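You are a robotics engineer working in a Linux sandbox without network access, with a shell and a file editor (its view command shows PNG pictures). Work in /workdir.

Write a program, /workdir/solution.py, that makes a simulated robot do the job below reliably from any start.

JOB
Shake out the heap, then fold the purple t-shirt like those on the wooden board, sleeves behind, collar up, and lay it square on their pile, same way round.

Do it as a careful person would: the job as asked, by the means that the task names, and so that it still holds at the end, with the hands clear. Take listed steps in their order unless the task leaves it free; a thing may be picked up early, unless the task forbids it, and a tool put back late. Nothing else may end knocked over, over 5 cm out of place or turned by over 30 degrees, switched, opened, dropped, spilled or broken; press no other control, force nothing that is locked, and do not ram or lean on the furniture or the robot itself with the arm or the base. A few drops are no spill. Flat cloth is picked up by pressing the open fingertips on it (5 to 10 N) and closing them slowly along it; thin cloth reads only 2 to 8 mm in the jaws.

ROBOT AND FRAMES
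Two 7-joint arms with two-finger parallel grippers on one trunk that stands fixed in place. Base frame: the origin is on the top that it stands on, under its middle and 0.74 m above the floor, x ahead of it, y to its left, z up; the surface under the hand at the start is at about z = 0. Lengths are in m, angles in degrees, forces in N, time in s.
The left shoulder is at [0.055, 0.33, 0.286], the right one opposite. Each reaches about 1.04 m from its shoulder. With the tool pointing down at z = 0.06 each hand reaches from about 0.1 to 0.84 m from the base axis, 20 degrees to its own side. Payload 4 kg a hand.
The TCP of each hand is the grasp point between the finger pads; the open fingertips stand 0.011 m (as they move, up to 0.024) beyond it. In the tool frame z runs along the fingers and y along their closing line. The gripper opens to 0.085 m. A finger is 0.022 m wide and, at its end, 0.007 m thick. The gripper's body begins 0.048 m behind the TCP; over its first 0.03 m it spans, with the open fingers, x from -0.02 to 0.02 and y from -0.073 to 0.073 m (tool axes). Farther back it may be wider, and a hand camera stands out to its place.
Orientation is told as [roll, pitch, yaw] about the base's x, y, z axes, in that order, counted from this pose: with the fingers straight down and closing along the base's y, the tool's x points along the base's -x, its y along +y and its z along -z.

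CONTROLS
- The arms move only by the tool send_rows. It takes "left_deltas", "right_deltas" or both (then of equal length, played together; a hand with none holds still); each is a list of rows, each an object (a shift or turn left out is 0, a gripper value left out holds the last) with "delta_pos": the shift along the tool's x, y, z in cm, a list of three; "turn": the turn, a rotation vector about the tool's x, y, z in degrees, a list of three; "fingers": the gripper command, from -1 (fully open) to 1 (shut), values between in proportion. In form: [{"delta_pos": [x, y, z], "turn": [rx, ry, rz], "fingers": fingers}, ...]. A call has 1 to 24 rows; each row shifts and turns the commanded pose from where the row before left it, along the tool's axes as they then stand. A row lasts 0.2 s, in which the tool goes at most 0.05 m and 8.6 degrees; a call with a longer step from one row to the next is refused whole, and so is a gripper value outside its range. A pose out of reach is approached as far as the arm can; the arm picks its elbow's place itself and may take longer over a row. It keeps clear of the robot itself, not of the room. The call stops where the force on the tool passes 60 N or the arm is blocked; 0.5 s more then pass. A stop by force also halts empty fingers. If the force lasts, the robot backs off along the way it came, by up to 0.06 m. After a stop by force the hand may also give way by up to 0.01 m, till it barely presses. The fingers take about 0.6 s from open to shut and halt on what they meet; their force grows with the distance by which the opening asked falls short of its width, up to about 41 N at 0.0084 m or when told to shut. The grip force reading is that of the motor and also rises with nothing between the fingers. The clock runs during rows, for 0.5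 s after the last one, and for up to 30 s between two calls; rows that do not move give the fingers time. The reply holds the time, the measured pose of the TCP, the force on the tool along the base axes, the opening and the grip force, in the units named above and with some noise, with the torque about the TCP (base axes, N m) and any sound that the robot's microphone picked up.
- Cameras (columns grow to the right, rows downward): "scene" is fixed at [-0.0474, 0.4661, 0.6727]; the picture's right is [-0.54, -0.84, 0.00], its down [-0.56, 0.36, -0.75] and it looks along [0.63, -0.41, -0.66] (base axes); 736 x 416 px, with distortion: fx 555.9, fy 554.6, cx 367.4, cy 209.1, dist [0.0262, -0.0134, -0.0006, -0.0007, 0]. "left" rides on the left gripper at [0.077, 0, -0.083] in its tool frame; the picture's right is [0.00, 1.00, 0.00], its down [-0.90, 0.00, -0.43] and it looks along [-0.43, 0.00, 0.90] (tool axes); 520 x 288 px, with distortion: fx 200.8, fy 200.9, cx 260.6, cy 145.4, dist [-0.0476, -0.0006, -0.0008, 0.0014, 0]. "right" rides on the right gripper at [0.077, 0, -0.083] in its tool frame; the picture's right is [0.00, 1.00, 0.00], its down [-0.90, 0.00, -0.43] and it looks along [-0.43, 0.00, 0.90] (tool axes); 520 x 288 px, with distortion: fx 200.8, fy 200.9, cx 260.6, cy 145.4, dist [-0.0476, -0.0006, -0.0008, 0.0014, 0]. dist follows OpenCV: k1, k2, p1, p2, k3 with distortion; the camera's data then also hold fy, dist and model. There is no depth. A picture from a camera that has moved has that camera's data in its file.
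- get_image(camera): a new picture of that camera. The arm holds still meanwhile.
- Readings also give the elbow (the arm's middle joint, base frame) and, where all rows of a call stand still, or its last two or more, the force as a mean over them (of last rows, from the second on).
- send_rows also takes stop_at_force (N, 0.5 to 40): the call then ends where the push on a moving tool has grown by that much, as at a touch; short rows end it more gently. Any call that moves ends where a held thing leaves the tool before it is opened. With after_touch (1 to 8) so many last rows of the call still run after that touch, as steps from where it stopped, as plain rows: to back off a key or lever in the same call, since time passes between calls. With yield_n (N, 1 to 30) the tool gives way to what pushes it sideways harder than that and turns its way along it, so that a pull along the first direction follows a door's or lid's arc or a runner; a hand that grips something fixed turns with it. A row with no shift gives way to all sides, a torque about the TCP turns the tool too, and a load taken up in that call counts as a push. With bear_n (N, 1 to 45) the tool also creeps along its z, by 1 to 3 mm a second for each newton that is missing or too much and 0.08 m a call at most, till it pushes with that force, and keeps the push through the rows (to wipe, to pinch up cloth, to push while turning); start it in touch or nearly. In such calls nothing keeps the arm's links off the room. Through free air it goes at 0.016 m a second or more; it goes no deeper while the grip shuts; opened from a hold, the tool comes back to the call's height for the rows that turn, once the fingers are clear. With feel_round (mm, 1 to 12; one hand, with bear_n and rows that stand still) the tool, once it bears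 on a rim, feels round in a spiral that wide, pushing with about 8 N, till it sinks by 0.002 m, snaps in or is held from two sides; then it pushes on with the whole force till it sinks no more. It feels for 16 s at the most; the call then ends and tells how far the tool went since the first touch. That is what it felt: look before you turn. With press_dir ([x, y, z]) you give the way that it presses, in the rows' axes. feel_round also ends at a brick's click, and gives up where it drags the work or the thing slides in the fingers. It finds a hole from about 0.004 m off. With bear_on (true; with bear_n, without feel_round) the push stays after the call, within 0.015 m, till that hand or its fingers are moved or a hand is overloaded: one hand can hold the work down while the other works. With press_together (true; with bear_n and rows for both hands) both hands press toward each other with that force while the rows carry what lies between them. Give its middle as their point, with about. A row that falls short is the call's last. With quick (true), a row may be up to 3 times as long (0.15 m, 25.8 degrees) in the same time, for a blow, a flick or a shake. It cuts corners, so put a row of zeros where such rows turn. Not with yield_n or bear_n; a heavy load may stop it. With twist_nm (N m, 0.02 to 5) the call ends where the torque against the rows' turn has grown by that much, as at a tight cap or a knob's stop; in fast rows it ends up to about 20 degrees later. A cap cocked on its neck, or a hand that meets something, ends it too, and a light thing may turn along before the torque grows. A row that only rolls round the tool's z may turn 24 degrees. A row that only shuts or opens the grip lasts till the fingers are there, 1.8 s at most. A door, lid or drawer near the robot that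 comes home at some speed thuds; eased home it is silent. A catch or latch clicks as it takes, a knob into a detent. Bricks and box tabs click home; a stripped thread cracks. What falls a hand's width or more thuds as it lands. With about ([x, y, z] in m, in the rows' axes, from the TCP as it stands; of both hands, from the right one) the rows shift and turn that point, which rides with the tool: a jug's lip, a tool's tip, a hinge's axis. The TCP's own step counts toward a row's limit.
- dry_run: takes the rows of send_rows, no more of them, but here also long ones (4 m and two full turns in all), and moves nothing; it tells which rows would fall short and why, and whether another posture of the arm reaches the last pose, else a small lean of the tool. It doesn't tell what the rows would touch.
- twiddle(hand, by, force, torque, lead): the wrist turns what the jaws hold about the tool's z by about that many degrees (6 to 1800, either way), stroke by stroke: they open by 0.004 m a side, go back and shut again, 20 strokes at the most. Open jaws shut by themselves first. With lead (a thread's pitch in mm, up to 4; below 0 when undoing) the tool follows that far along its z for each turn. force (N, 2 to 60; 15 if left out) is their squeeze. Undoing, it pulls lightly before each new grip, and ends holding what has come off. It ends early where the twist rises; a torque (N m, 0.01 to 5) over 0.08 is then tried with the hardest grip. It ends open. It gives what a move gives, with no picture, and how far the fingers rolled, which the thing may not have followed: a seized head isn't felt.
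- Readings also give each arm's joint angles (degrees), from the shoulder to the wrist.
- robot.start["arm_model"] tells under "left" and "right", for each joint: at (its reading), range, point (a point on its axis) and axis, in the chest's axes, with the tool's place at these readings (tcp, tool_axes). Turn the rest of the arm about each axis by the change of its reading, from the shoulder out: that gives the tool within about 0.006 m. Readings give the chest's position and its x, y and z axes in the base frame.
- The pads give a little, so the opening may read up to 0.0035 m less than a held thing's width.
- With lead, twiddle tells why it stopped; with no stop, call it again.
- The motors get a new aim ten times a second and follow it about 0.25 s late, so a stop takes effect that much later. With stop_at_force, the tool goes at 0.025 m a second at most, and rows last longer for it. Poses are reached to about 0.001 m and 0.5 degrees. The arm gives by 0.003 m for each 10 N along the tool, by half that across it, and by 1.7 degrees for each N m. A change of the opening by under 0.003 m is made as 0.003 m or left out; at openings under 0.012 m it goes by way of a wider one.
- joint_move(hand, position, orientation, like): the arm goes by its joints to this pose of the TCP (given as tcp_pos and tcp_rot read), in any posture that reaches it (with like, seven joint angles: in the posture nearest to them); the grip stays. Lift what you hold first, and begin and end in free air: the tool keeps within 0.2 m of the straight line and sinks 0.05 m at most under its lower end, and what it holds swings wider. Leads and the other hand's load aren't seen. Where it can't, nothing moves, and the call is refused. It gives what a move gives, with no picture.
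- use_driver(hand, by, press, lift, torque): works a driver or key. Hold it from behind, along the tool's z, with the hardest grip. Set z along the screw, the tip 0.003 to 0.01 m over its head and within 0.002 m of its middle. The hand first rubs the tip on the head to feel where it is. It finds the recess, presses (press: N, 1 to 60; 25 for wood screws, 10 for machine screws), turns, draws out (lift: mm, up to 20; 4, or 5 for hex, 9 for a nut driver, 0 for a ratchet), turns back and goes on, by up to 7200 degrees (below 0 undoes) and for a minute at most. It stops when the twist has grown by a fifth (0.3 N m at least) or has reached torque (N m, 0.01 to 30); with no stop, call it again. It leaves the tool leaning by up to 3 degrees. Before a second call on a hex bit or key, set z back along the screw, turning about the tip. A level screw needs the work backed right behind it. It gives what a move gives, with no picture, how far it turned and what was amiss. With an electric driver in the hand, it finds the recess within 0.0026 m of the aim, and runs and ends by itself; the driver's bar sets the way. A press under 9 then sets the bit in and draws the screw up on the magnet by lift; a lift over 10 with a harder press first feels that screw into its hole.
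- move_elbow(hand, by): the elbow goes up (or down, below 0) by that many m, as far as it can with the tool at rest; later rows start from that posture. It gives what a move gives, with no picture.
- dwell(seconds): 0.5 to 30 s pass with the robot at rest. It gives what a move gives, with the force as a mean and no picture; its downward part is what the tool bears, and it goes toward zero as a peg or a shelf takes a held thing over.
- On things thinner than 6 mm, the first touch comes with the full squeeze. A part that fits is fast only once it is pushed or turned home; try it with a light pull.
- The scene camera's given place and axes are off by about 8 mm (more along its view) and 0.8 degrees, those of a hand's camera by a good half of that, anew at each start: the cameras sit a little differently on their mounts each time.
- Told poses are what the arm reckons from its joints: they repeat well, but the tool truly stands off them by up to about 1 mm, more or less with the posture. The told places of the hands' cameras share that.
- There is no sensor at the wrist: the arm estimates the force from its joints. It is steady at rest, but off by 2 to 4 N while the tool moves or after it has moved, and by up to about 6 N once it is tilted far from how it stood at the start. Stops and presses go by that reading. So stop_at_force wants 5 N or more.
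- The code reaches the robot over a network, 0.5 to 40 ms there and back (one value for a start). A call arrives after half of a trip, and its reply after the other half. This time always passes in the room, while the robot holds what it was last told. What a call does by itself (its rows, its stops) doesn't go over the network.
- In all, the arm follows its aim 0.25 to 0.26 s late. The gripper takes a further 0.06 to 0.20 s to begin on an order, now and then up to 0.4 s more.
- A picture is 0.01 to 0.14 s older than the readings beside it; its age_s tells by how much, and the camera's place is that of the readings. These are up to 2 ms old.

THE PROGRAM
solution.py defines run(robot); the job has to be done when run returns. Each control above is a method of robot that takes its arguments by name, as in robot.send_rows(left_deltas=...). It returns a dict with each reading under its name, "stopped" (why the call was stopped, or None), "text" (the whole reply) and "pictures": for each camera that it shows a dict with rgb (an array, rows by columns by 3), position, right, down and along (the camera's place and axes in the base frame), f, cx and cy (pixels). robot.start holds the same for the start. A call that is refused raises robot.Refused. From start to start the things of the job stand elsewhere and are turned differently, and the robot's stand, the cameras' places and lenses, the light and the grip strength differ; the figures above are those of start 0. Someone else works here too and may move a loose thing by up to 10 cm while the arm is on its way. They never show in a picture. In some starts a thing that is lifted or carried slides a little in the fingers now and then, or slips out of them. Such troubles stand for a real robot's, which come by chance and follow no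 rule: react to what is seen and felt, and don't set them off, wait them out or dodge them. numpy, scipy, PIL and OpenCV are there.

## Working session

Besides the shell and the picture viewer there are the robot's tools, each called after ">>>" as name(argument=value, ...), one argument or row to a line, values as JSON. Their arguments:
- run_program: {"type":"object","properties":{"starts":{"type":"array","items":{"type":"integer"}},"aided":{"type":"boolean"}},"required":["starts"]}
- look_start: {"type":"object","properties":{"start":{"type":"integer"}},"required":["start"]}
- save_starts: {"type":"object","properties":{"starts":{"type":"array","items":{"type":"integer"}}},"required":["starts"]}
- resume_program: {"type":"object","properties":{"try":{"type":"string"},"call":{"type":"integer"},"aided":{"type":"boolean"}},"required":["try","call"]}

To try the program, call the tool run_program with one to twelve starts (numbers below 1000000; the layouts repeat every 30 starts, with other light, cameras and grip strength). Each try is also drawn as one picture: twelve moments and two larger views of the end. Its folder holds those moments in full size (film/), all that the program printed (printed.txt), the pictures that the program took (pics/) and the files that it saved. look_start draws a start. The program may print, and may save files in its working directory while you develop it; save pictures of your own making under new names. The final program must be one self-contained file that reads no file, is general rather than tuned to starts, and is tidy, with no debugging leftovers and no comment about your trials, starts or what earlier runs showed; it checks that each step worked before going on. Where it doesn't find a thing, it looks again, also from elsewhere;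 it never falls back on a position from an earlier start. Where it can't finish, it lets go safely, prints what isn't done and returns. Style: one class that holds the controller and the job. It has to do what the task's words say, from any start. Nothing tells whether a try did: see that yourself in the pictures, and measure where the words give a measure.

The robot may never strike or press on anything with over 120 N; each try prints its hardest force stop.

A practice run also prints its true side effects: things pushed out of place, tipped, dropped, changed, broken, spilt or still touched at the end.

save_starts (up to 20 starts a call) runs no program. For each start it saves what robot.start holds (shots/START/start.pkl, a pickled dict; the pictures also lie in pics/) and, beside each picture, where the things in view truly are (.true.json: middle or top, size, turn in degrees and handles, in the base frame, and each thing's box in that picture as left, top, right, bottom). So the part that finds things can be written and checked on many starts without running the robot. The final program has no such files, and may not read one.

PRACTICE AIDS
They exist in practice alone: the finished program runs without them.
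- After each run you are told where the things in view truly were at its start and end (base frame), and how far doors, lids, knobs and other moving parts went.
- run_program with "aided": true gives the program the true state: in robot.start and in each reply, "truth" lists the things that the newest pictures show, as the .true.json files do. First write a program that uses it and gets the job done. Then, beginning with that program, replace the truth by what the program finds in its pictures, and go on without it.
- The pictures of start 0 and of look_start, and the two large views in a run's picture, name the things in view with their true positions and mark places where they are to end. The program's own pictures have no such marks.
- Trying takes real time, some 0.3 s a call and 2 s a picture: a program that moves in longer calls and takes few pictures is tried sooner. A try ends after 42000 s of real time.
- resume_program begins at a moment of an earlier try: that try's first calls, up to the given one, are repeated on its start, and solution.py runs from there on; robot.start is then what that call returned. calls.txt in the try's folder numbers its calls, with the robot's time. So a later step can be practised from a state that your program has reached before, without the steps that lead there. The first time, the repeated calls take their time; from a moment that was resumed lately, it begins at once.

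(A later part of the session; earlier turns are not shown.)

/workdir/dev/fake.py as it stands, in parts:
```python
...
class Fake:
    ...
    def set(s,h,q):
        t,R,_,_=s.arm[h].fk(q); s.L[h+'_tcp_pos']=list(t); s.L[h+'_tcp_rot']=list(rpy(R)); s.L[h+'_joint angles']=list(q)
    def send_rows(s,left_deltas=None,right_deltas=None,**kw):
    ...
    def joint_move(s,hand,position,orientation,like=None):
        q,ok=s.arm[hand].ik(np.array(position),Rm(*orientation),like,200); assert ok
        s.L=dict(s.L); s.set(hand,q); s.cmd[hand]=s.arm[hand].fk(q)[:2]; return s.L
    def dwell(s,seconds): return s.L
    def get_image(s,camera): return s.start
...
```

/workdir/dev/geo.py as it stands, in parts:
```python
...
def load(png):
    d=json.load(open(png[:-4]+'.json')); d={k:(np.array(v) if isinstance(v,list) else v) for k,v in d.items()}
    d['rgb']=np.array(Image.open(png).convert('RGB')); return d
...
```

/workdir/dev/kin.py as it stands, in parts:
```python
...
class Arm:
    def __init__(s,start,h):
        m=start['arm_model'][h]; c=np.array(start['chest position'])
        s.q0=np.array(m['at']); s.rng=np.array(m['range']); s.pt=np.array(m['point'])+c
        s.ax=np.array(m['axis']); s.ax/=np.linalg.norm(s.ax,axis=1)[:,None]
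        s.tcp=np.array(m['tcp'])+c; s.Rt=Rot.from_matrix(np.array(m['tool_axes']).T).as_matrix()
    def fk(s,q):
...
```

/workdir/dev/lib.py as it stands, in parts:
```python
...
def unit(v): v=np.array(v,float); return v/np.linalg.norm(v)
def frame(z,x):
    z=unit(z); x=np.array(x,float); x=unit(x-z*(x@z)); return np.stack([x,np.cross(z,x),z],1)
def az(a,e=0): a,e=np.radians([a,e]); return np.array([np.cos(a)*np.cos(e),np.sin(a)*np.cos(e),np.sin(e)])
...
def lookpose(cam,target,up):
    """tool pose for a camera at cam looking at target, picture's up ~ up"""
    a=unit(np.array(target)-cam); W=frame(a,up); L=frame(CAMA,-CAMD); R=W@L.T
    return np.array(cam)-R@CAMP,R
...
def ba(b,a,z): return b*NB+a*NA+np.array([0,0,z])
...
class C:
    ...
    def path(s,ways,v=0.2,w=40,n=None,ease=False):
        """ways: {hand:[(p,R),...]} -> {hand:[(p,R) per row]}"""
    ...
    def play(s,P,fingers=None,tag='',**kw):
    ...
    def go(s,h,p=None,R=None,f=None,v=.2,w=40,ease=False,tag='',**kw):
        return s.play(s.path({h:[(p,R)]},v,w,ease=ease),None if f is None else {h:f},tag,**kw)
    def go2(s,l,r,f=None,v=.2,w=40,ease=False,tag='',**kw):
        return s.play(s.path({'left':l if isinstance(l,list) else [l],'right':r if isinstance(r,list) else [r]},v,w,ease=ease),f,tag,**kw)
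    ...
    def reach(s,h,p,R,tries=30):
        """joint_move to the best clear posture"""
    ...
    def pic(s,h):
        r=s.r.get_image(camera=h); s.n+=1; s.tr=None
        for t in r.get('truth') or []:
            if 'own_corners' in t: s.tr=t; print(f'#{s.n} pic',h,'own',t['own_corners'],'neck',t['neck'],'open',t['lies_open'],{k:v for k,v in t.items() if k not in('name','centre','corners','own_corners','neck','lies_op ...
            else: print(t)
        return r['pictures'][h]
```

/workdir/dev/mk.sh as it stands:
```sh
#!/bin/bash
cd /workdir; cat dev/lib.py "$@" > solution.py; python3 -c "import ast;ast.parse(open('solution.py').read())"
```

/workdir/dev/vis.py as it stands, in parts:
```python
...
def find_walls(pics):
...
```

```bash
cd /workdir
cat >> dev/vis.py <<'EOF'
def ext(w): return .024-.057*(1-np.sqrt(1-((w/2-.0062)/.057)**2))
def fcmd(w): return 1-2*w/.085
def down(camaz,tilt=(0,0)):
    """tool down, camera side toward azimuth camaz (base); tilt=(azimuth the fingers point to, degrees)"""
    R=frame([0,0,-1],az(camaz)); return Rot.from_rotvec(np.radians(tilt[1])*az(tilt[0]-90)).as_matrix()@R
def pinch(c,h,w,n=5,z=0.0,tag='pinch'):
    """close from opening w, keeping the tips at height z"""
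    p,R=c.cmd[h]; tip=p+R[:,2]*ext(w); tip[2]=z
    ws=list(np.linspace(w,0,n+1)[1:])+[0,0]; lag=[w]+ws
    P=[(tip-R[:,2]*(ext(x)+1e-4*(i%2)),R) for i,x in enumerate(lag[:len(ws)])]
    c.play({h:P},{h:[fcmd(x) for x in ws]},tag)
def setup(robot,walls=None):
    p=robot.start['pictures']
    if walls is None: w=find_walls([p['left'],p['right']]); walls=(w[0][0],w[1][0])
    return C(robot,*walls)
EOF
cat > dev/e4.py <<'EOF'
def run(robot):
    c=setup(robot); t=robot.start['truth'][0]
    s=np.array(t['own_corners'][2]); d=unit(np.r_[(s-t['centre'])[:2],0]); g=s-d*.015; a=np.degrees(np.arctan2(d[1],d[0]))
    c.go2([(ba(.0,.22,.33),down(90)),(ba(.05,.2,.3),down(0))],[(ba(.3,.1,.35),down(90)),(ba(.3,.02,.35),down(45))])
    c.reach('right',*lookpose(ba(.36,-.05,.32),ba(.15,.25,.35),-NB))
    c.go('left',[g[0],g[1],.2],down(a),f=fcmd(.06))
    c.go('left',[g[0],g[1],.003+ext(.06)])
    pinch(c,'left',.06,4,.002)
    c.play(c.path({'left':[(ba(.2,.2,.4),down(-45)),(ba(.2,.2,.7),down(-45,(-45,60))),(ba(.2,.2,.97),down(-45,(-45,95)))]},v=.22))
    c.pic('right'); c.pic('scene')
    p,R=c.cmd['left']
    c.play({'left':[(p-[0,0,z],R) for z in (.12,0,.12,0,.12,0,0,0,0)]},quick=True)
    c.pic('right'); c.pic('scene'); c.pic('left')
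EOF
dev/mk.sh dev/vis.py dev/e4.py; for i in 0 2 6 8; do python3 dev/fake.py $i | grep  '!!\|jmove'; echo; done
```

```text
  !! reach (np.float64(-711.6663121529044), np.float64(-0.14488048110248697), array([ -5.802,  40.406,  31.259, 129.165, -45.499, 117.   , -81.335]))
#2 t5.3 rt0 jmove r [ 0.151 -0.209  0.304] [ 30. -47. 121.] q [ 22  13  20 120 -22 100 -39] F [0.0, 0.0, 0.0] w 0.0851 0.2 
#3 t5.3 rt0 jmove r [ 0.271 -0.19   0.331] [93. -5. 15.] q [ -6  40  31 129 -45 117 -81] F [0.0, 0.0, 0.0] w 0.0851 0.2 

  !! plan  False {'left': array([-0.17 ,  0.267,  0.141,  0.173,  0.   ]), 'right': array([0.146, 0.109, 0.206, 0.173, 0.334])} {'left': array([175., -54.,  13., 138.,  29.,  97., 175.]), 'right': array([ 33., -14.,  -4., 110.,  -1.,  84.,   8.])}
  !! reach (np.float64(-542.619555408206), np.float64(-0.10286888892340085), array([ -5.796,  40.404,  31.266, 129.166, -45.5  , 117.   , -81.337]))
#2 t5.3 rt1 jmove r [ 0.158 -0.207  0.307] [ 26. -51. 122.] q [ 14  13  14 120 -23 100 -36] F [0.0, 0.0, 0.0] w 0.0852 0.2  out of reach
#3 t5.3 rt1 jmove r [ 0.271 -0.19   0.331] [93. -5. 15.] q [ -6  40  31 129 -46 117 -81] F [0.0, 0.0, 0.0] w 0.0852 0.2  out of reach
  !! plan  False {'left': array([-0.173,  0.185,  0.067, -0.015,  0.   ])} {'left': array([ 80.,  30.,  16.,  88., 175., -62., 175.])}
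  !! plan  False {'left': array([-0.207,  0.203,  0.162,  0.203,  0.   ])} {'left': array([175., -82.,  88., 119.,  97.,  79., 175.])}
  !! plan pinch False {'left': array([-0.191,  0.334,  0.192,  0.286,  0.   ])} {'left': array([175., -67.,  96., 145.,  83.,  62., 175.])}

  !! reach (np.float64(-719.5058369933463), np.float64(-0.14690468280989277), array([ -5.842,  40.39 ,  31.182, 129.154, -45.51 , 116.956, -81.382]))
#2 t5.3 rt0 jmove r [ 0.152 -0.209  0.304] [ 30. -48. 121.] q [ 21  13  19 120 -22 100 -39] F [0.0, 0.0, 0.0] w 0.0852 0.0 
#3 t5.3 rt0 jmove r [ 0.271 -0.19   0.331] [93. -5. 15.] q [ -6  40  31 129 -46 117 -81] F [0.0, 0.0, 0.0] w 0.0852 0.0 

  !! reach (np.float64(-727.5765345146223), np.float64(-0.14889344949074268), array([ -5.789,  40.408,  31.267, 129.159, -45.498, 117.   , -81.335]))
#2 t5.3 rt0 jmove r [ 0.151 -0.209  0.304] [ 30. -48. 121.] q [ 22  13  20 120 -22 100 -39] F [0.0, 0.0, 0.0] w 0.0852 0.1 
#3 t5.3 rt0 jmove r [ 0.271 -0.19   0.331] [93. -5. 15.] q [ -6  40  31 129 -45 117 -81] F [0.0, 0.0, 0.0] w 0.0852 0.1 

Traceback (most recent call last):
  File "/workdir/dev/fake.py", line 35, in <module>
    g={}; exec(open('/workdir/solution.py').read(),g); g['run'](Fake(int(sys.argv[1]),eval(sys.argv[2]) if len(sys.argv)>2 else None))
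                                                       ~~~~~~~~^^^^^^^^^^^^^^^^^^^^^^^^^^^^^^^^^^^^^^^^^^^^^^^^^^^^^^^^^^^^^^^^^^^^^^^
  File "<string>", line 202, in run
  File "<string>", line 190, in pinch
  File "<string>", line 107, in play
  File "/workdir/dev/fake.py", line 22, in send_rows
    assert np.linalg.norm(r['delta_pos'])<=5*k and np.linalg.norm(r['turn'])<=8.6*k,r
           ^^^^^^^^^^^^^^^^^^^^^^^^^^^^^^^^^^^^^^^^^^^^^^^^^^^^^^^^^^^^^^^^^^^^^^^^
AssertionError: {'delta_pos': [1.6140391235099694, -2.3763166693761963, 25.045101062487717], 'turn': [0.0, 0.0, 0.0], 'fingers': -0.0588235294117645}
```

```bash
mkdir -p /workdir/src; cd /workdir
cat > src/00_head.py <<'EOF'
"""Shake out a t-shirt, fold it and lay it on the pile, with two arms that stand in a corner.

Places are in the table's frame: the base frame turned so that x points at the right wall and y at
the left wall. Lengths are in m, angles in degrees. A pose is a pair (place, rotation matrix).
"""
from collections import namedtuple

import cv2
import numpy as np
from scipy import ndimage
from scipy.spatial.transform import Rotation

HANDS = ("left", "right")
OTHER = {"left": "right", "right": "left"}
X, Y, UP = np.eye(3)
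TOOL_AT_REST = np.diag([-1.0, 1.0, -1.0])
ROW_TIME, MAX_ROWS, FULL_OPENING = 0.2, 24, 0.085
CAMERA_PLACE = np.array([0.077, 0.0, -0.083])
CAMERA_ALONG, CAMERA_UP = np.array([-0.43, 0.0, 0.90]), np.array([0.90, 0.0, 0.43])
# Balls (place in the tool frame, radius) that cover the fingers, the gripper and its cameras.
HAND_BALLS = np.array([
    [0, 0, -0.005, 0.018], [0, 0.04, -0.055, 0.026], [0, -0.04, -0.055, 0.026],
    [0, 0, -0.105, 0.042], [0.077, 0, -0.088, 0.024], [0.06, 0.025, -0.155, 0.026],
    [0.06, -0.025, -0.155, 0.026], [0, 0, -0.17, 0.04], [0, 0, -0.24, 0.04]])
POST_TOP, SHELF_DEPTH, SHELF_HEIGHT, PINBOARD_DEPTH = 0.90, 0.20, 0.865, 0.015

# A waypoint. The planner may shift it (m; one value or three), spin it about the vertical and
# lean it (degrees) by about so much; a tied waypoint is changed just like the one before it.
Way = namedtuple("Way", "p R shift spin lean tied", defaults=(0.0, 0.0, 0.0, False))


class Setback(Exception):
    """A step did not work; the job goes on from what is seen next."""


def unit(v):
    v = np.asarray(v, float)
    return v / np.maximum(np.linalg.norm(v, axis=-1, keepdims=True), 1e-12)


def toward(azimuth, elevation=0.0):
    a, e = np.radians([azimuth, elevation])
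    return np.array([np.cos(a) * np.cos(e), np.sin(a) * np.cos(e), np.sin(e)])


def azimuth(v):
    return float(np.degrees(np.arctan2(v[1], v[0])))


def at(p, z):
    """The place over p at the height z."""
    return np.array([p[0], p[1], z], float)


def turn(vector):
    """The rotation matrices of rotation vectors in degrees."""
    v = np.asarray(vector, float)
    return Rotation.from_rotvec(v.reshape(-1, 3), degrees=True).as_matrix().reshape(v.shape + (3,))


def turn_of(R):
    """The rotation vectors in degrees of rotation matrices."""
    w = np.stack([R[..., 2, 1] - R[..., 1, 2], R[..., 0, 2] - R[..., 2, 0],
                  R[..., 1, 0] - R[..., 0, 1]], -1) / 2
    cosine = (R[..., 0, 0] + R[..., 1, 1] + R[..., 2, 2] - 1) / 2
    return unit(w) * np.degrees(np.arctan2(np.linalg.norm(w, axis=-1), cosine))[..., None]


def frame(z, x):
    """The rotation with this z axis and its x axis as near to x as may be."""
    z = unit(z)
    x = unit(x - z * np.dot(x, z))
    return np.stack([x, np.cross(z, x), z], 1)


def down(camera_side, lean=0.0, lean_to=0.0):
    """The tool pointing down, its camera toward an azimuth, the fingers leant toward another."""
    return turn(lean * toward(lean_to - 90)) @ frame(-UP, toward(camera_side))


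def looking(place, target, picture_up):
    """The tool pose that sets its camera at a place and aims it at a target."""
    place = np.asarray(place, float)
    R = frame(target - place, picture_up) @ frame(CAMERA_ALONG, CAMERA_UP).T
    return place - R @ CAMERA_PLACE, R


def tip_reach(opening):
    """How far the fingertips stand beyond the TCP at an opening."""
    return 0.024 - 0.057 * (1 - np.sqrt(1 - ((opening / 2 - 0.0062) / 0.057) ** 2))


def project(picture, points):
    """The pixels of points; those that the camera cannot see land far outside the picture."""
    d = np.asarray(points, float) - picture["position"]
    depth = d @ picture["along"]
    x, y = (d @ picture[k] / np.maximum(depth, 1e-3) for k in ("right", "down"))
    k1, k2, p1, p2, k3 = picture["dist"]
    r2 = x * x + y * y
    gain = 1 + r2 * (k1 + r2 * (k2 + r2 * k3))
    u = picture["f"] * (x * gain + 2 * p1 * x * y + p2 * (r2 + 2 * x * x)) + picture["cx"]
    v = picture["fy"] * (y * gain + p1 * (r2 + 2 * y * y) + 2 * p2 * x * y) + picture["cy"]
    widest = 1.6 * (picture["cx"] ** 2 + picture["cy"] ** 2) / picture["f"] ** 2
    return np.where(((depth < 0.01) | (r2 > widest))[..., None], -1e4, np.stack([u, v], -1))


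def rays(picture, pixels):
    pixels = np.asarray(pixels, float)
    K = np.array([[picture["f"], 0, picture["cx"]], [0, picture["fy"], picture["cy"]], [0, 0, 1]])
    n = cv2.undistortPoints(pixels.reshape(-1, 1, 2), K, np.array(picture["dist"], float))
    n = n.reshape(pixels.shape)
    return unit(n[..., :1] * picture["right"] + n[..., 1:] * picture["down"] + picture["along"])


def on_level(picture, pixels, z):
    """Where the rays of pixels meet the level plane at the height z."""
    d = rays(picture, pixels)
    return picture["position"] + d * ((z - picture["position"][2]) / d[..., 2])[..., None]


def sample(picture, values, points):
    """Per-pixel values as seen at a 2D array of points; NaN outside the picture."""
    uv = project(picture, points).astype(np.float32)
    return cv2.remap(values.astype(np.float32), uv[..., 0], uv[..., 1], cv2.INTER_LINEAR,
                     borderValue=(np.nan,) * 4)


def purple(picture):
    r, g, b = cv2.split(cv2.GaussianBlur(picture["rgb"].astype(np.float32), (0, 0), 0.8) + 4)
    return (b > 1.13 * g) & (b > 0.93 * r) & (r > 0.98 * g) & (b > 22)


EOF
cat > src/10_plan.py <<'EOF'
class ShirtFolder:
    """The controller of both arms and the job."""

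    def __init__(self, robot):
        self.robot = robot
        self.reading = robot.start
        self.random = np.random.default_rng(0)
        self.to_table = np.eye(3)
        self.walls = None
        self.obstacles = np.zeros((0, 4))
        self.find_corner()
        self.arms = {hand: self.arm_model(hand) for hand in HANDS}
        self.aim = {hand: self.pose(hand) for hand in HANDS}
        self.holding = set()

    # ---------------------------------------------------------------- kinematics

    def arm_model(self, hand):
        start = self.robot.start
        model = start["arm_model"][hand]
        axes = np.array(start["chest axes"]) @ self.to_table.T
        origin = self.to_table @ start["chest position"]
        axis = unit(model["axis"] @ axes)
        tool = np.array(model["tool_axes"]) @ axes
        return dict(at=np.array(model["at"]), range=np.array(model["range"]), axis=axis,
                    cross=np.array([np.cross(np.eye(3), a) for a in axis]),
                    point=model["point"] @ axes + origin, tcp=model["tcp"] @ axes + origin,
                    tool=frame(tool[2], tool[0]))

    def forward(self, hand, q):
        """For n postures: the TCP, the tool's axes, and the joints' points and axes."""
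        arm, n = self.arms[hand], len(q)
        angle = np.radians(q - arm["at"])[:, :, None, None]
        K = arm["cross"]
        turns = np.eye(3) + np.sin(angle) * K + (1 - np.cos(angle)) * (K @ K)
        R, shift = np.tile(np.eye(3), (n, 1, 1)), np.zeros((n, 3))
        points, axes = np.empty((2, n, 7, 3))
        for i in range(7):
            points[:, i], axes[:, i] = R @ arm["point"][i] + shift, R @ arm["axis"][i]
            R = R @ turns[:, i]
            shift = points[:, i] - R @ arm["point"][i]
        return R @ arm["tcp"] + shift, R @ arm["tool"], points, axes

    def follow(self, hand, q, p, R, steps, bounded=False):
        """Postures that reach the poses with the least joint motion, as the arm itself does."""
        limits = self.arms[hand]["range"]
        for _ in range(steps):
            tcp, tool, points, axes = self.forward(hand, q)
            error = np.hstack([p - tcp, 0.3 * np.radians(turn_of(R @ tool.transpose(0, 2, 1)))])
            J = np.concatenate([np.cross(axes, tcp[:, None] - points), 0.3 * axes], 2)
            gram = J.transpose(0, 2, 1) @ J + 1e-4 * np.eye(6)
            dq = np.degrees(J @ np.linalg.solve(gram, error[..., None]))[..., 0]
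            q = q + dq * np.minimum(1, 30 / (np.abs(dq).max(1, keepdims=True) + 1e-9))
            if bounded:
                q = np.clip(q, limits[:, 0] + 5, limits[:, 1] - 5)
        return q

    def body(self, hand, q):
        """For n postures: the TCP, the tool's axes and balls (n, m, 4) that cover the arm."""
        tcp, tool, points, axes = self.forward(hand, q)
        shoulder, elbow, wrist = points[:, 1], points[:, 3], points[:, 5]
        centres = [shoulder * [1, 1, k] for k in (0.2, 0.45, 0.72)]
        centres += [shoulder + (elbow - shoulder) * k for k in (0, 0.2, 0.4, 0.6, 0.8)]
        centres += [elbow + axes[:, 3] * k for k in (-0.02, 0.02)]
        centres += [elbow + (wrist - elbow) * k for k in (0.25, 0.5, 0.75, 1)]
        radii = np.r_[[0.05] * 3, 0.06, [0.05] * 6, [0.045] * 4, HAND_BALLS[:, 3]]
        held = tcp[:, None] + HAND_BALLS[:, :3] @ tool.transpose(0, 2, 1)
        centres = np.concatenate([np.stack(centres, 1), held], 1)
        return tcp, tool, np.dstack([centres, np.tile(radii, (len(q), 1))])

    @staticmethod
    def ball_gap(a, b):
        square = ((a[..., :3] ** 2).sum(-1)[:, :, None] + (b[..., :3] ** 2).sum(-1)[:, None]
                  - 2 * a[..., :3] @ b[..., :3].transpose(0, 2, 1))
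        return (np.sqrt(np.abs(square)) - a[:, :, None, 3] - b[:, None, :, 3]).min((1, 2))

    def gaps(self, hand, q, balls, others, obstacles):
        """The room (n, kinds) that postures leave to the room, the robot and the joints' ends."""
        moving = balls[:, 4:]
        x, y, z, r = np.moveaxis(moving, 2, 0)
        shelf = np.maximum(self.walls[0] - SHELF_DEPTH - x, SHELF_HEIGHT - z)
        right_wall = self.walls[0] - x - PINBOARD_DEPTH * (z > 0.2)
        radial = np.hypot(x, y)
        post = np.minimum(np.maximum(radial - 0.025, z - POST_TOP),
                          np.maximum(radial - 0.075, z - 0.11))
        room = np.minimum(np.minimum(shelf, right_wall), self.walls[1] - y)
        limits = self.arms[hand]["range"]
        ends = np.minimum(q - limits[:, 0], limits[:, 1] - q)
        ends[:, 3] = np.minimum(ends[:, 3], q[:, 3] - 12)
        kinds = [(room - r).min(1), (post - r).min(1), np.delete(z - r, 10, 1).min(1) + 0.015,
                 self.ball_gap(balls, others), self.ball_gap(balls[:, 13:], balls[:, :7]),
                 ends.min(1) / 300]
        if len(obstacles):
            kinds.append(self.ball_gap(moving, obstacles[None]))
        return np.stack(kinds, 1)

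    # ---------------------------------------------------------------- planning

    def rollout(self, start, poses, obstacles):
        """Follow n paths (per hand: places, rotations) from postures; their costs and least gaps."""
        n = len(next(iter(start.values())))
        q = dict(start)
        balls = {h: self.body(h, self.joints(h)[None])[2] for h in HANDS if h not in q}
        cost, least = np.zeros(n), np.full(n, np.inf)
        for k in range(next(iter(poses.values()))[0].shape[1] - 1):
            legs = {h: (P[:, k + 1] - P[:, k], turn_of(R[:, k + 1] @ R[:, k].transpose(0, 2, 1)))
                    for h, (P, R) in poses.items()}
            steps = int(max(np.percentile(np.maximum(np.linalg.norm(d, axis=1) / 0.07,
                                                     np.linalg.norm(w, axis=1) / 18), 80)
                            for d, w in legs.values())) + 1
            for share in np.arange(1, steps + 1) / steps:
                miss = {}
                for h, (d, w) in legs.items():
                    p, R = poses[h][0][:, k] + d * share, turn(w * share) @ poses[h][1][:, k]
                    before, q[h] = q[h], self.follow(h, q[h], p, R, 2)
                    tcp, tool, balls[h] = self.body(h, q[h])
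                    miss[h] = (np.linalg.norm(tcp - p, axis=1)
                               + 0.2 * np.linalg.norm(tool - R, axis=(1, 2)))
                    cost += ((q[h] - before) ** 2).sum(1) / 4000
                for h in legs:
                    gaps = self.gaps(h, q[h], balls[h], balls[OTHER[h]], obstacles[h])
                    gaps = np.c_[gaps, 0.045 - 4 * miss[h]]
                    cost += (np.maximum(0.035 - gaps, 0) ** 2).sum(1) * 3000
                    least = np.minimum(least, gaps.min(1))
        return cost + 3000 * np.maximum(0.012 - least, 0), least, q

    def vary(self, ways, noise, flip):
        """Places (n, k, 3) and rotations (n, k, 3, 3) of waypoints changed by noise (n, k, 6)."""
        places, rotations = [], []
        for k, way in enumerate(ways):
            if not way.tied:
                shift = noise[:, k, :3] * way.shift
                change = turn(noise[:, k, 3:] * [way.lean, way.lean, 0]) @ turn(
                    noise[:, k, 3:] * [0, 0, way.spin])
            places.append(way.p + shift)
            rotations.append(change @ way.R * np.where(flip[:, None, None], [-1, -1, 1], 1))
        return np.stack(places, 1), np.stack(rotations, 1)

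    def plan(self, ways, free=(), flips=(), rounds=12, size=96):
        """Fit waypoints to the arms and the room.

        A free hand begins at its first waypoint, in a posture that is chosen here; if it is among
        flips, it may be rolled by half a turn. Gives each hand's poses and its first posture.
        """
        rnd, now = self.random, {h: self.joints(h) for h in ways}
        obstacles = {h: self.obstacles[:0] if h in self.holding else self.obstacles for h in ways}
        noise = {h: rnd.normal(0, 0.45, (size, len(w), 6)) for h, w in ways.items()}
        flip = {h: (rnd.random(size) < 0.5) & (h in flips) for h in ways}
        start = {h: np.tile(now[h], (size, 1)) for h in ways}
        for h in ways:
            noise[h][:size // 4] = 0
            if h in free:
                start[h] += rnd.normal(0, 1, (size, 7)) * rnd.uniform(0, 70, (size, 1))
        for generation in range(rounds):
            poses, cost = {}, np.zeros(size)
            for h in ways:
                P, R = self.vary(ways[h], noise[h], flip[h])
                slack = np.array([np.r_[np.ones(3) * w.shift, w.lean, w.lean, w.spin] * (not w.tied)
                                  for w in ways[h]]) > 0
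                cost += 2 * ((noise[h] * slack) ** 2).sum((1, 2))
                if h in free:
                    start[h] = self.follow(h, start[h], P[:, 0], R[:, 0],
                                           6 if generation else 16, bounded=True)
                    cost += ((start[h] - now[h]) ** 2 @ [1, 1, 1, 1, 0.7, 0.7, 0.2]) / 6000
                    first = P[:, :1], R[:, :1]
                else:
                    first = [np.repeat(x[None, None], size, 0) for x in self.aim[h]]
                poses[h] = np.concatenate([first[0], P], 1), np.concatenate([first[1], R], 1)
            path_cost, least, _ = self.rollout(start, poses, obstacles)
            order = np.argsort(cost + path_cost)
            best = order[0]
            result = ({h: list(zip(P[best, 1:], R[best, 1:])) for h, (P, R) in poses.items()},
                      {h: start[h][best] for h in free})
            if least[best] > (0.025, 0.018, 0.012)[min(generation // 3, 2)] and generation > 1:
                break
            parents = order[np.r_[np.arange(6), rnd.integers(0, 12, size - 6)]]
            scale = np.r_[np.zeros(6), rnd.uniform(0.03, 0.45, size - 6)]
            for h in ways:
                change = rnd.normal(0, 1, noise[h].shape) * (rnd.random(noise[h].shape) < 0.5)
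                noise[h] = np.clip(noise[h][parents] + change * scale[:, None, None], -1, 1)
                flip[h], start[h] = flip[h][parents], start[h][parents]
                if h in free:
                    start[h] += rnd.normal(0, 50, (size, 7)) * scale[:, None]
        self.plan_gap = least[best]
        if least[best] < 0.003:
            raise Setback("there is no room for a move")
        return result

    def joint_path(self, hand, goal):
        """Postures that lead the arm through free air to the goal, on straight lines of joints."""
        now, limits = self.joints(hand), self.arms[hand]["range"]
        others = self.body(OTHER[hand], self.joints(OTHER[hand])[None])[2]

        def room(q):
            tcp, _, balls = self.body(hand, q)
            gaps = self.gaps(hand, q, balls, others, self.obstacles)
            return np.minimum(gaps.min(1), tcp[:, 2] - 0.06)

        needed = min(0.02, room(np.array([now, goal])).min() - 0.004)
        shares = np.linspace(0, 1, 9)[1:, None]
        for count, spread in ((1, 0), (60, 15), (150, 30), (300, 45), (400, 60)):
            vias = now + (goal - now) * np.array([[1 / 3], [2 / 3]]) + spread * (
                self.random.normal(0, 0.8, (count, 1, 7)) + self.random.normal(0, 0.4, (count, 2, 7)))
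            vias = np.clip(vias, limits[:, 0] + 8, limits[:, 1] - 8)
            knots = np.concatenate([np.tile(now, (count, 1, 1)), vias, np.tile(goal, (count, 1, 1))], 1)
            legs = np.diff(knots, axis=1)
            dense = knots[:, :-1, None] + legs[:, :, None] * shares
            clear = room(dense.reshape(-1, 7)).reshape(count, -1).min(1) >= needed
            if clear.any():
                best = np.where(clear, np.linalg.norm(legs, axis=2).sum(1), np.inf).argmin()
                return knots[best, 1:]
        raise Setback("there is no free way for the %s arm" % hand)

EOF
cat > src/20_move.py <<'EOF'
    # ---------------------------------------------------------------- motion

    def joints(self, hand):
        return np.array(self.reading[hand + "_joint angles"], float)

    def pose(self, hand):
        R = Rotation.from_euler("xyz", self.reading[hand + "_tcp_rot"], degrees=True).as_matrix()
        return self.to_table @ self.reading[hand + "_tcp_pos"], self.to_table @ R @ TOOL_AT_REST

    def send(self, rows, openings=None, **options):
        """Send one pose a row for each hand, with openings (one, or one a row). True if all ran."""
        for first in range(0, len(next(iter(rows.values()))), MAX_ROWS):
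            deltas = {}
            for hand, poses in rows.items():
                deltas[hand + "_deltas"] = chunk = []
                for i, (p, R) in list(enumerate(poses))[first:first + MAX_ROWS]:
                    p0, R0 = self.aim[hand]
                    chunk.append({"delta_pos": (100 * R0.T @ (p - p0)).tolist(),
                                  "turn": turn_of(R0.T @ R).tolist()})
                    if openings and hand in openings:
                        opening = np.broadcast_to(openings[hand], len(poses))[i]
                        chunk[-1]["fingers"] = float(np.clip(1 - 2 * opening / FULL_OPENING, -1, 1))
                    self.aim[hand] = p, R
            self.reading = self.robot.send_rows(**deltas, **options)
            cut = bool(self.reading["stopped"]) or "out of reach" in self.reading["text"]
            if cut or "bear_n" in options:
                self.aim.update({hand: self.pose(hand) for hand in rows})
            if cut:
                return False
        return True

    def rows_along(self, poses, speed=0.23, spin=40.0, ease=0.0):
        """Rows through each hand's poses, in step; ease is the time taken to get up to speed."""
        knots = {h: [self.aim[h]] + list(path) for h, path in poses.items()}
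        legs = {h: [(b[0] - a[0], turn_of(b[1] @ a[1].T)) for a, b in zip(path, path[1:])]
                for h, path in knots.items()}
        lasts = np.max([[max(np.linalg.norm(d) / speed, np.linalg.norm(w) / spin, 1e-4)
                         for d, w in path] for path in legs.values()], 0)
        times = np.r_[0, np.cumsum(lasts)]
        pace = np.ones(int(np.ceil(times[-1] / ROW_TIME)))
        pace = np.convolve(pace, np.ones(1 + int(round(ease / ROW_TIME))))
        rows = {h: [] for h in poses}
        for time in np.cumsum(pace) / pace.sum() * times[-1]:
            k = min(np.searchsorted(times, time) - 1, len(lasts) - 1)
            share = (time - times[k]) / lasts[k]
            for h in poses:
                (p, R), (d, w) = knots[h][k], legs[h][k]
                rows[h].append((p + d * share, turn(w * share) @ R))
        return rows

    def move(self, poses, speed=0.23, spin=40.0, ease=0.0, openings=None):
        if not self.send(self.rows_along(poses, speed, spin, ease), openings):
            raise Setback("a move was cut short: %s" % (self.reading["stopped"] or "out of reach"))

    def go(self, ways, **options):
        """Plan through the waypoints from where the hands are, and move."""
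        self.move(self.plan(ways)[0], **options)

    def set_joints(self, hand, q):
        tcp, tool = (x[0] for x in self.forward(hand, q[None])[:2])
        angles = Rotation.from_matrix(self.to_table.T @ tool @ TOOL_AT_REST).as_euler("xyz", True)
        try:
            self.reading = self.robot.joint_move(hand=hand, position=(self.to_table.T @ tcp).tolist(),
                                                 orientation=angles.tolist(), like=q.tolist())
        except self.robot.Refused as refusal:
            raise Setback("a posture was refused: %s" % refusal)
        self.aim[hand] = self.pose(hand)
        if self.reading["stopped"]:
            raise Setback("a move was cut short: %s" % self.reading["stopped"])

    def travel(self, hand, goal, pose, opening=None):
        """Take a hand through free air to a pose in the posture goal: by rows, else by joints."""
        now = self.joints(hand)
        knots = np.vstack([now, self.joint_path(hand, goal)])
        dense = np.vstack([np.linspace(a, b, int(np.abs(b - a).max() / 20) + 2)[1:]
                           for a, b in zip(knots, knots[1:])])
        P, R = self.forward(hand, np.vstack([now, dense]))[:2]
        _, least, end = self.rollout({hand: now[None]}, {hand: (P[None], R[None])},
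                                     {hand: self.obstacles})
        openings = None if opening is None else {hand: opening}
        if least[0] > 0.012 and np.abs(end[hand][0] - goal).max() < 70:
            rows = self.rows_along({hand: list(zip(P[1:-1], R[1:-1])) + [pose]}, 0.3, 75.0, 0.2)
            if not self.send(rows, openings, quick=True):
                raise Setback("a move through free air was cut short")
            if np.abs(self.joints(hand) - goal).max() < 8:
                return
            knots = np.vstack([now, self.joint_path(hand, goal)])
        straight = np.abs(np.diff(knots[1:], 2, axis=0)).max() < 1e-6
        here = self.joints(hand)
        for knot in knots[-1:] if straight else knots[1:]:
            for q in np.linspace(here, knot, int(np.abs(knot - here).max() / 60) + 2)[1:]:
                self.set_joints(hand, q)
            here = knot
        self.move({hand: [pose]}, openings=openings)

    def begin(self, ways, free=None, flips=(), opening=None):
        """Plan, bring the free hands to their first waypoints, and give the planned poses."""
        free = tuple(ways) if free is None else free
        poses, postures = self.plan(ways, free, flips)
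        order = list(free)
        if len(order) == 2:
            try:
                self.joint_path(order[0], postures[order[0]])
            except Setback:
                order.reverse()
        for hand in order:
            self.travel(hand, postures[hand], poses[hand][0], opening)
        return poses

    def pinch(self, hands, opening, height=0.0, rows=4):
        """Shut the fingers while their tips stay at a height."""
        widths = np.r_[np.linspace(opening, 0, rows + 1), 0, 0]
        poses = {}
        for hand in hands:
            p, R = self.aim[hand]
            tip = at(p + R[:, 2] * tip_reach(opening), height)
            poses[hand] = [(tip - R[:, 2] * (tip_reach(w) + 2e-4 * (i % 2)), R)
                           for i, w in enumerate(widths[:-1])]
        self.send(poses, {hand: widths[1:] for hand in hands})
        self.holding.update(hands)

EOF
cat > src/30_see.py <<'EOF'
    # ---------------------------------------------------------------- vision

    def in_table_frame(self, picture):
        turned = {k: self.to_table @ picture[k] for k in ("position", "right", "down", "along")}
        return {**picture, **turned}

    def picture(self, camera):
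        return self.in_table_frame(self.robot.get_image(camera=camera)["pictures"][camera])

    def find_corner(self):
        """Set the table's frame and the walls from where the wood's colour ends in two lines."""
        pictures = [self.robot.start["pictures"][hand] for hand in HANDS]
        warmth = []
        for picture in pictures:
            rgb = cv2.GaussianBlur(picture["rgb"].astype(np.float32), (0, 0), 1) + 2
            hidden = ndimage.binary_dilation(purple(picture) | (rgb.max(2) < 55), iterations=4)
            warmth.append(np.where(hidden, np.nan, np.log(rgb[..., 0] / rgb[..., 2])))
        across, along = np.arange(0.25, 0.9, 0.002), np.arange(-0.35, 0.9, 0.006)
        found = []
        for angle in np.arange(33.0, 58.0):
            axes, edges = turn(angle * UP), []
            for normal, side in (axes[:2], axes[1::-1]):
                points = across[:, None, None] * normal + along[:, None] * side
                maps = [sample(p, w, points) for p, w in zip(pictures, warmth)]
                drop = sum(np.clip(np.nan_to_num(m[:-6] - m[6:]), -0.15, 0.15).sum(1) for m in maps)
                edges.append((drop.max(), across[3 + drop.argmax()]))
            found.append((edges[0][0] + edges[1][0], angle, edges[0][1], edges[1][1]))
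        _, angle, *walls = max(found)
        self.to_table, self.walls = turn(angle * UP), np.array(walls)

EOF
cat > dev/dbg.py <<'EOF'


# ---- dev harness
import time as _time, json as _json, pickle as _pickle
np.set_printoptions(precision=3,suppress=True,linewidth=200)
_ARM=None
class Rob:
    def __init__(s,r,n0=0):
        s.r=r; s.Refused=r.Refused; s.start=dict(r.start); s.n=n0; s.t0=_time.time(); s.job=None; s.truth=r.start.get('truth'); s.quiet=False
        if 'arm_model' not in s.start or s.start['time_s']>0: s.start.update(_ARM)
    def __getattr__(s,name):
        def f(**kw):
            L=getattr(s.r,name)(**kw); s.n+=1; j=s.job; T=j.to_table if j else np.eye(3)
            if name=='get_image':
                s.truth=L.get('truth') or s.truth; msg=''
                for t in L.get('truth') or []:
                    if 'own_corners' in t: msg=f"own {(np.array(t['own_corners'])@T.T).round(3).tolist()} neck {(T@t['neck']).round(3)} open {t['lies_open']}"
                print(f"#{s.n} pic {kw['camera']}",msg); return L
            hs=[h for h in HANDS if h+'_deltas' in kw or kw.get('hand')==h]
            ex=' '.join(l for l in L['text'].split('\n') if 'reach' in l or 'sound' in l or 'heard' in l)
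            if not s.quiet or ex or L['stopped']: print(f"#{s.n} t{L['time_s']} rt{_time.time()-s.t0:.0f} {name[:4]}",*[f"{h[0]}{T@L[h+'_tcp_pos']} q{np.round(L[h+'_joint angles']).astype(int).tolist()} Fz{L[h+'_wrist_force'][2]} w{L[h+'_grip_width']}" for h in hs],L['stopped'] or '',ex)
            return L
        return f
class Dev(ShirtFolder):
    def __init__(s,robot,walls=None,n0=0):
        s.fixed=walls; r=Rob(robot,n0); super().__init__(r); r.job=s
    def find_corner(s):
        if s.fixed is None: super().find_corner(); print('walls',s.walls,azimuth(s.to_table[:,0]))
        else: s.to_table=turn(45*UP); s.walls=np.array(s.fixed)
    def plan(s,*a,**k):
        t=_time.process_time()
        try: return super().plan(*a,**k)
        finally: print(f'  plan gap {s.plan_gap:.3f} in {_time.process_time()-t:.1f}s')
    def true(s):
        t=[t for t in s.robot.truth if 'own_corners' in t][0]
        return np.array(t['own_corners'])@s.to_table.T,s.to_table@t['neck'],s.to_table@t['centre']
    def view(s,h,place,target,up,shift=.06,spin=15,lean=15):
        s.begin({h:[Way(*looking(place,np.array(target,float),up),shift,spin,lean)]}); return s.picture(h)
V=lambda *a:np.array(a,float)
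EOF
python3 - <<'EOF'
import pickle
st=pickle.load(open('/workdir/shots/0/start.pkl','rb'))
s=open('/workdir/dev/dbg.py').read().replace('_ARM=None','_ARM='+repr({k:st[k] for k in ('arm_model','chest axes','chest position')}))
open('/workdir/dev/dbg.py','w').write(s)
f=open('/workdir/dev/fake.py').read().replace("    def dwell","    def move_elbow(s,**k): return s.L\n    def dwell").replace("like,200); assert ok","like,200)")
open('/workdir/dev/fake.py','w').write(f)
EOF
cat > dev/b.sh <<'EOF'
#!/bin/bash
# b.sh            -> final solution ; b.sh dev/eN.py -> dev build
cd /workdir
if [ $# -eq 0 ]; then cat src/*.py > solution.py; else cat src/[0-8]*.py dev/dbg.py "$@" > solution.py; fi
python3 -c "import ast;ast.parse(open('solution.py').read())"
EOF
chmod +x dev/b.sh
cat > dev/e4.py <<'EOF'
def run(robot):
    c=Dev(robot); own,neck,mid=c.true()
    s=own[2]; d=unit(at(s-mid,0)); g=s-d*.015; a=azimuth(d)
    c.obstacles=np.array([np.r_[mid,.11]])
    c.view('right',V(.3,-.38,.35),V(.15,.25,.42),X,shift=.1)
    c.obstacles=c.obstacles[:0]
    P=c.begin({'left':[Way(at(g,.2),down(a),0,15,10),Way(at(g,.003+tip_reach(.06)),down(a),tied=True),Way(V(.2,.2,.4),down(0),.05,20,20),Way(V(.17,.2,.7),down(0,60,0),.04,20,20),Way(V(.17,.2,.97),down(0,95,0),.02,20,15)]},opening=.06)['left']
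    c.move({'left':P[1:2]})
    c.pinch(['left'],.06,.002)
    c.move({'left':P[2:]})
    c.picture('right'); c.picture('scene')
    p,R=c.aim['left']
    c.send({'left':[(p-UP*z,R) for z in (.12,0,.12,0,.12,0,0,0,0)]},quick=True)
    c.picture('right'); c.picture('scene'); c.picture('left')
EOF
dev/b.sh dev/e4.py; for i in 0 2; do python3 dev/fake.py $i | grep -v pic; done;  for i in 5 8; do python3 dev/fake.py $i | grep 'plan\|walls'; done
```

```text
walls [0.502 0.584] 43.99999999999999
  plan gap 0.038 in 0.0s
#1 t0.0 rt0 join r[0.33  0.08  0.426] q[34, -18, 10, 102, -10, 78, 102] Fz0.0 w0.0851  
#2 t0.0 rt0 join r[ 0.32  -0.126  0.404] q[11, -49, 39, 121, -16, 93, 56] Fz0.0 w0.0851  
#3 t0.0 rt0 join r[ 0.303 -0.214  0.423] q[-1, -71, 58, 119, -17, 99, 19] Fz0.0 w0.0851  
#4 t0.0 rt0 join r[ 0.25  -0.283  0.397] q[-13, -93, 76, 117, -17, 105, -19] Fz0.0 w0.0851  
#5 t0.7 rt0 send r[ 0.25  -0.283  0.397] q[-13, -93, 76, 117, -17, 105, -19] Fz0.0 w0.0851  
  plan gap 0.045 in 0.1s
#7 t0.7 rt1 join l[0.057 0.454 0.335] q[-50, -9, -40, 109, -17, 73, -83] Fz0.0 w0.0851  
#8 t0.7 rt1 join l[0.154 0.419 0.294] q[-5, 7, -17, 104, -13, 65, -25] Fz0.0 w0.0851  
#9 t0.7 rt1 join l[0.24  0.316 0.2  ] q[40, 22, 6, 100, -8, 58, 33] Fz0.0 w0.0851  
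#10 t1.4 rt1 send l[0.24  0.316 0.2  ] q[40, 22, 6, 100, -8, 58, 33] Fz0.0 w0.0851  
#11 t2.7 rt1 send l[0.24  0.316 0.022] q[37, 41, 2, 111, -13, 29, 39] Fz0.0 w0.0851  
#12 t4.4 rt1 send l[0.24  0.317 0.026] q[37, 40, 3, 110, -13, 30, 39] Fz0.0 w0.0851  
#13 t9.7 rt1 send l[0.162 0.203 0.969] q[89, -21, 8, 57, 32, 50, -13] Fz0.0 w0.0851  
#16 t12.0 rt1 send l[0.162 0.203 0.969] q[92, -21, 8, 57, 34, 51, -14] Fz0.0 w0.0851  
walls [0.54  0.432] 45.00000000000001
  plan gap 0.023 in 0.0s
#1 t3.1 rt0 send r[ 0.204 -0.275  0.369] q[63, -62, -109, 112, 19, 111, 145] Fz0.0 w0.0852  
#2 t3.1 rt0 join r[ 0.203 -0.274  0.367] q[64, -67, -104, 112, 18, 109, 152] Fz0.0 w0.0852  
#3 t3.1 rt0 join r[ 0.204 -0.275  0.368] q[65, -72, -99, 112, 18, 107, 158] Fz0.0 w0.0852  
#4 t3.1 rt0 join r[ 0.204 -0.275  0.369] q[67, -76, -93, 112, 17, 106, 165] Fz0.0 w0.0852  
#5 t3.8 rt0 send r[ 0.204 -0.275  0.369] q[67, -76, -93, 112, 17, 106, 165] Fz0.0 w0.0852  
  plan gap 0.045 in 0.1s
#7 t6.1 rt0 send l[0.283 0.156 0.2  ] q[69, 30, 16, 88, -9, 64, 28] Fz0.0 w0.0852  
#8 t6.1 rt0 join l[0.282 0.156 0.2  ] q[40, 33, -31, 86, 18, 65, 5] Fz0.0 w0.0852  
#9 t6.8 rt0 send l[0.282 0.156 0.2  ] q[40, 33, -31, 86, 18, 65, 5] Fz0.0 w0.0852  
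#10 t8.1 rt0 send l[0.283 0.156 0.022] q[45, 48, -23, 97, 27, 40, -2] Fz0.0 w0.0852  
#11 t9.8 rt0 send l[0.283 0.156 0.026] q[44, 48, -23, 97, 27, 41, -2] Fz0.0 w0.0852  
#12 t14.7 rt1 send l[0.17 0.2  0.97] q[27, -17, -21, 51, 4, 51, -8] Fz0.0 w0.0852  
#15 t17.0 rt1 send l[0.17 0.2  0.97] q[27, -18, -21, 51, 3, 51, -8] Fz0.0 w0.0852  
walls [0.544 0.634] 45.00000000000001
  plan gap 0.030 in 0.0s
  plan gap 0.045 in 0.1s
walls [0.494 0.48 ] 45.00000000000001
  plan gap 0.039 in 0.0s
  plan gap 0.039 in 0.1s
```

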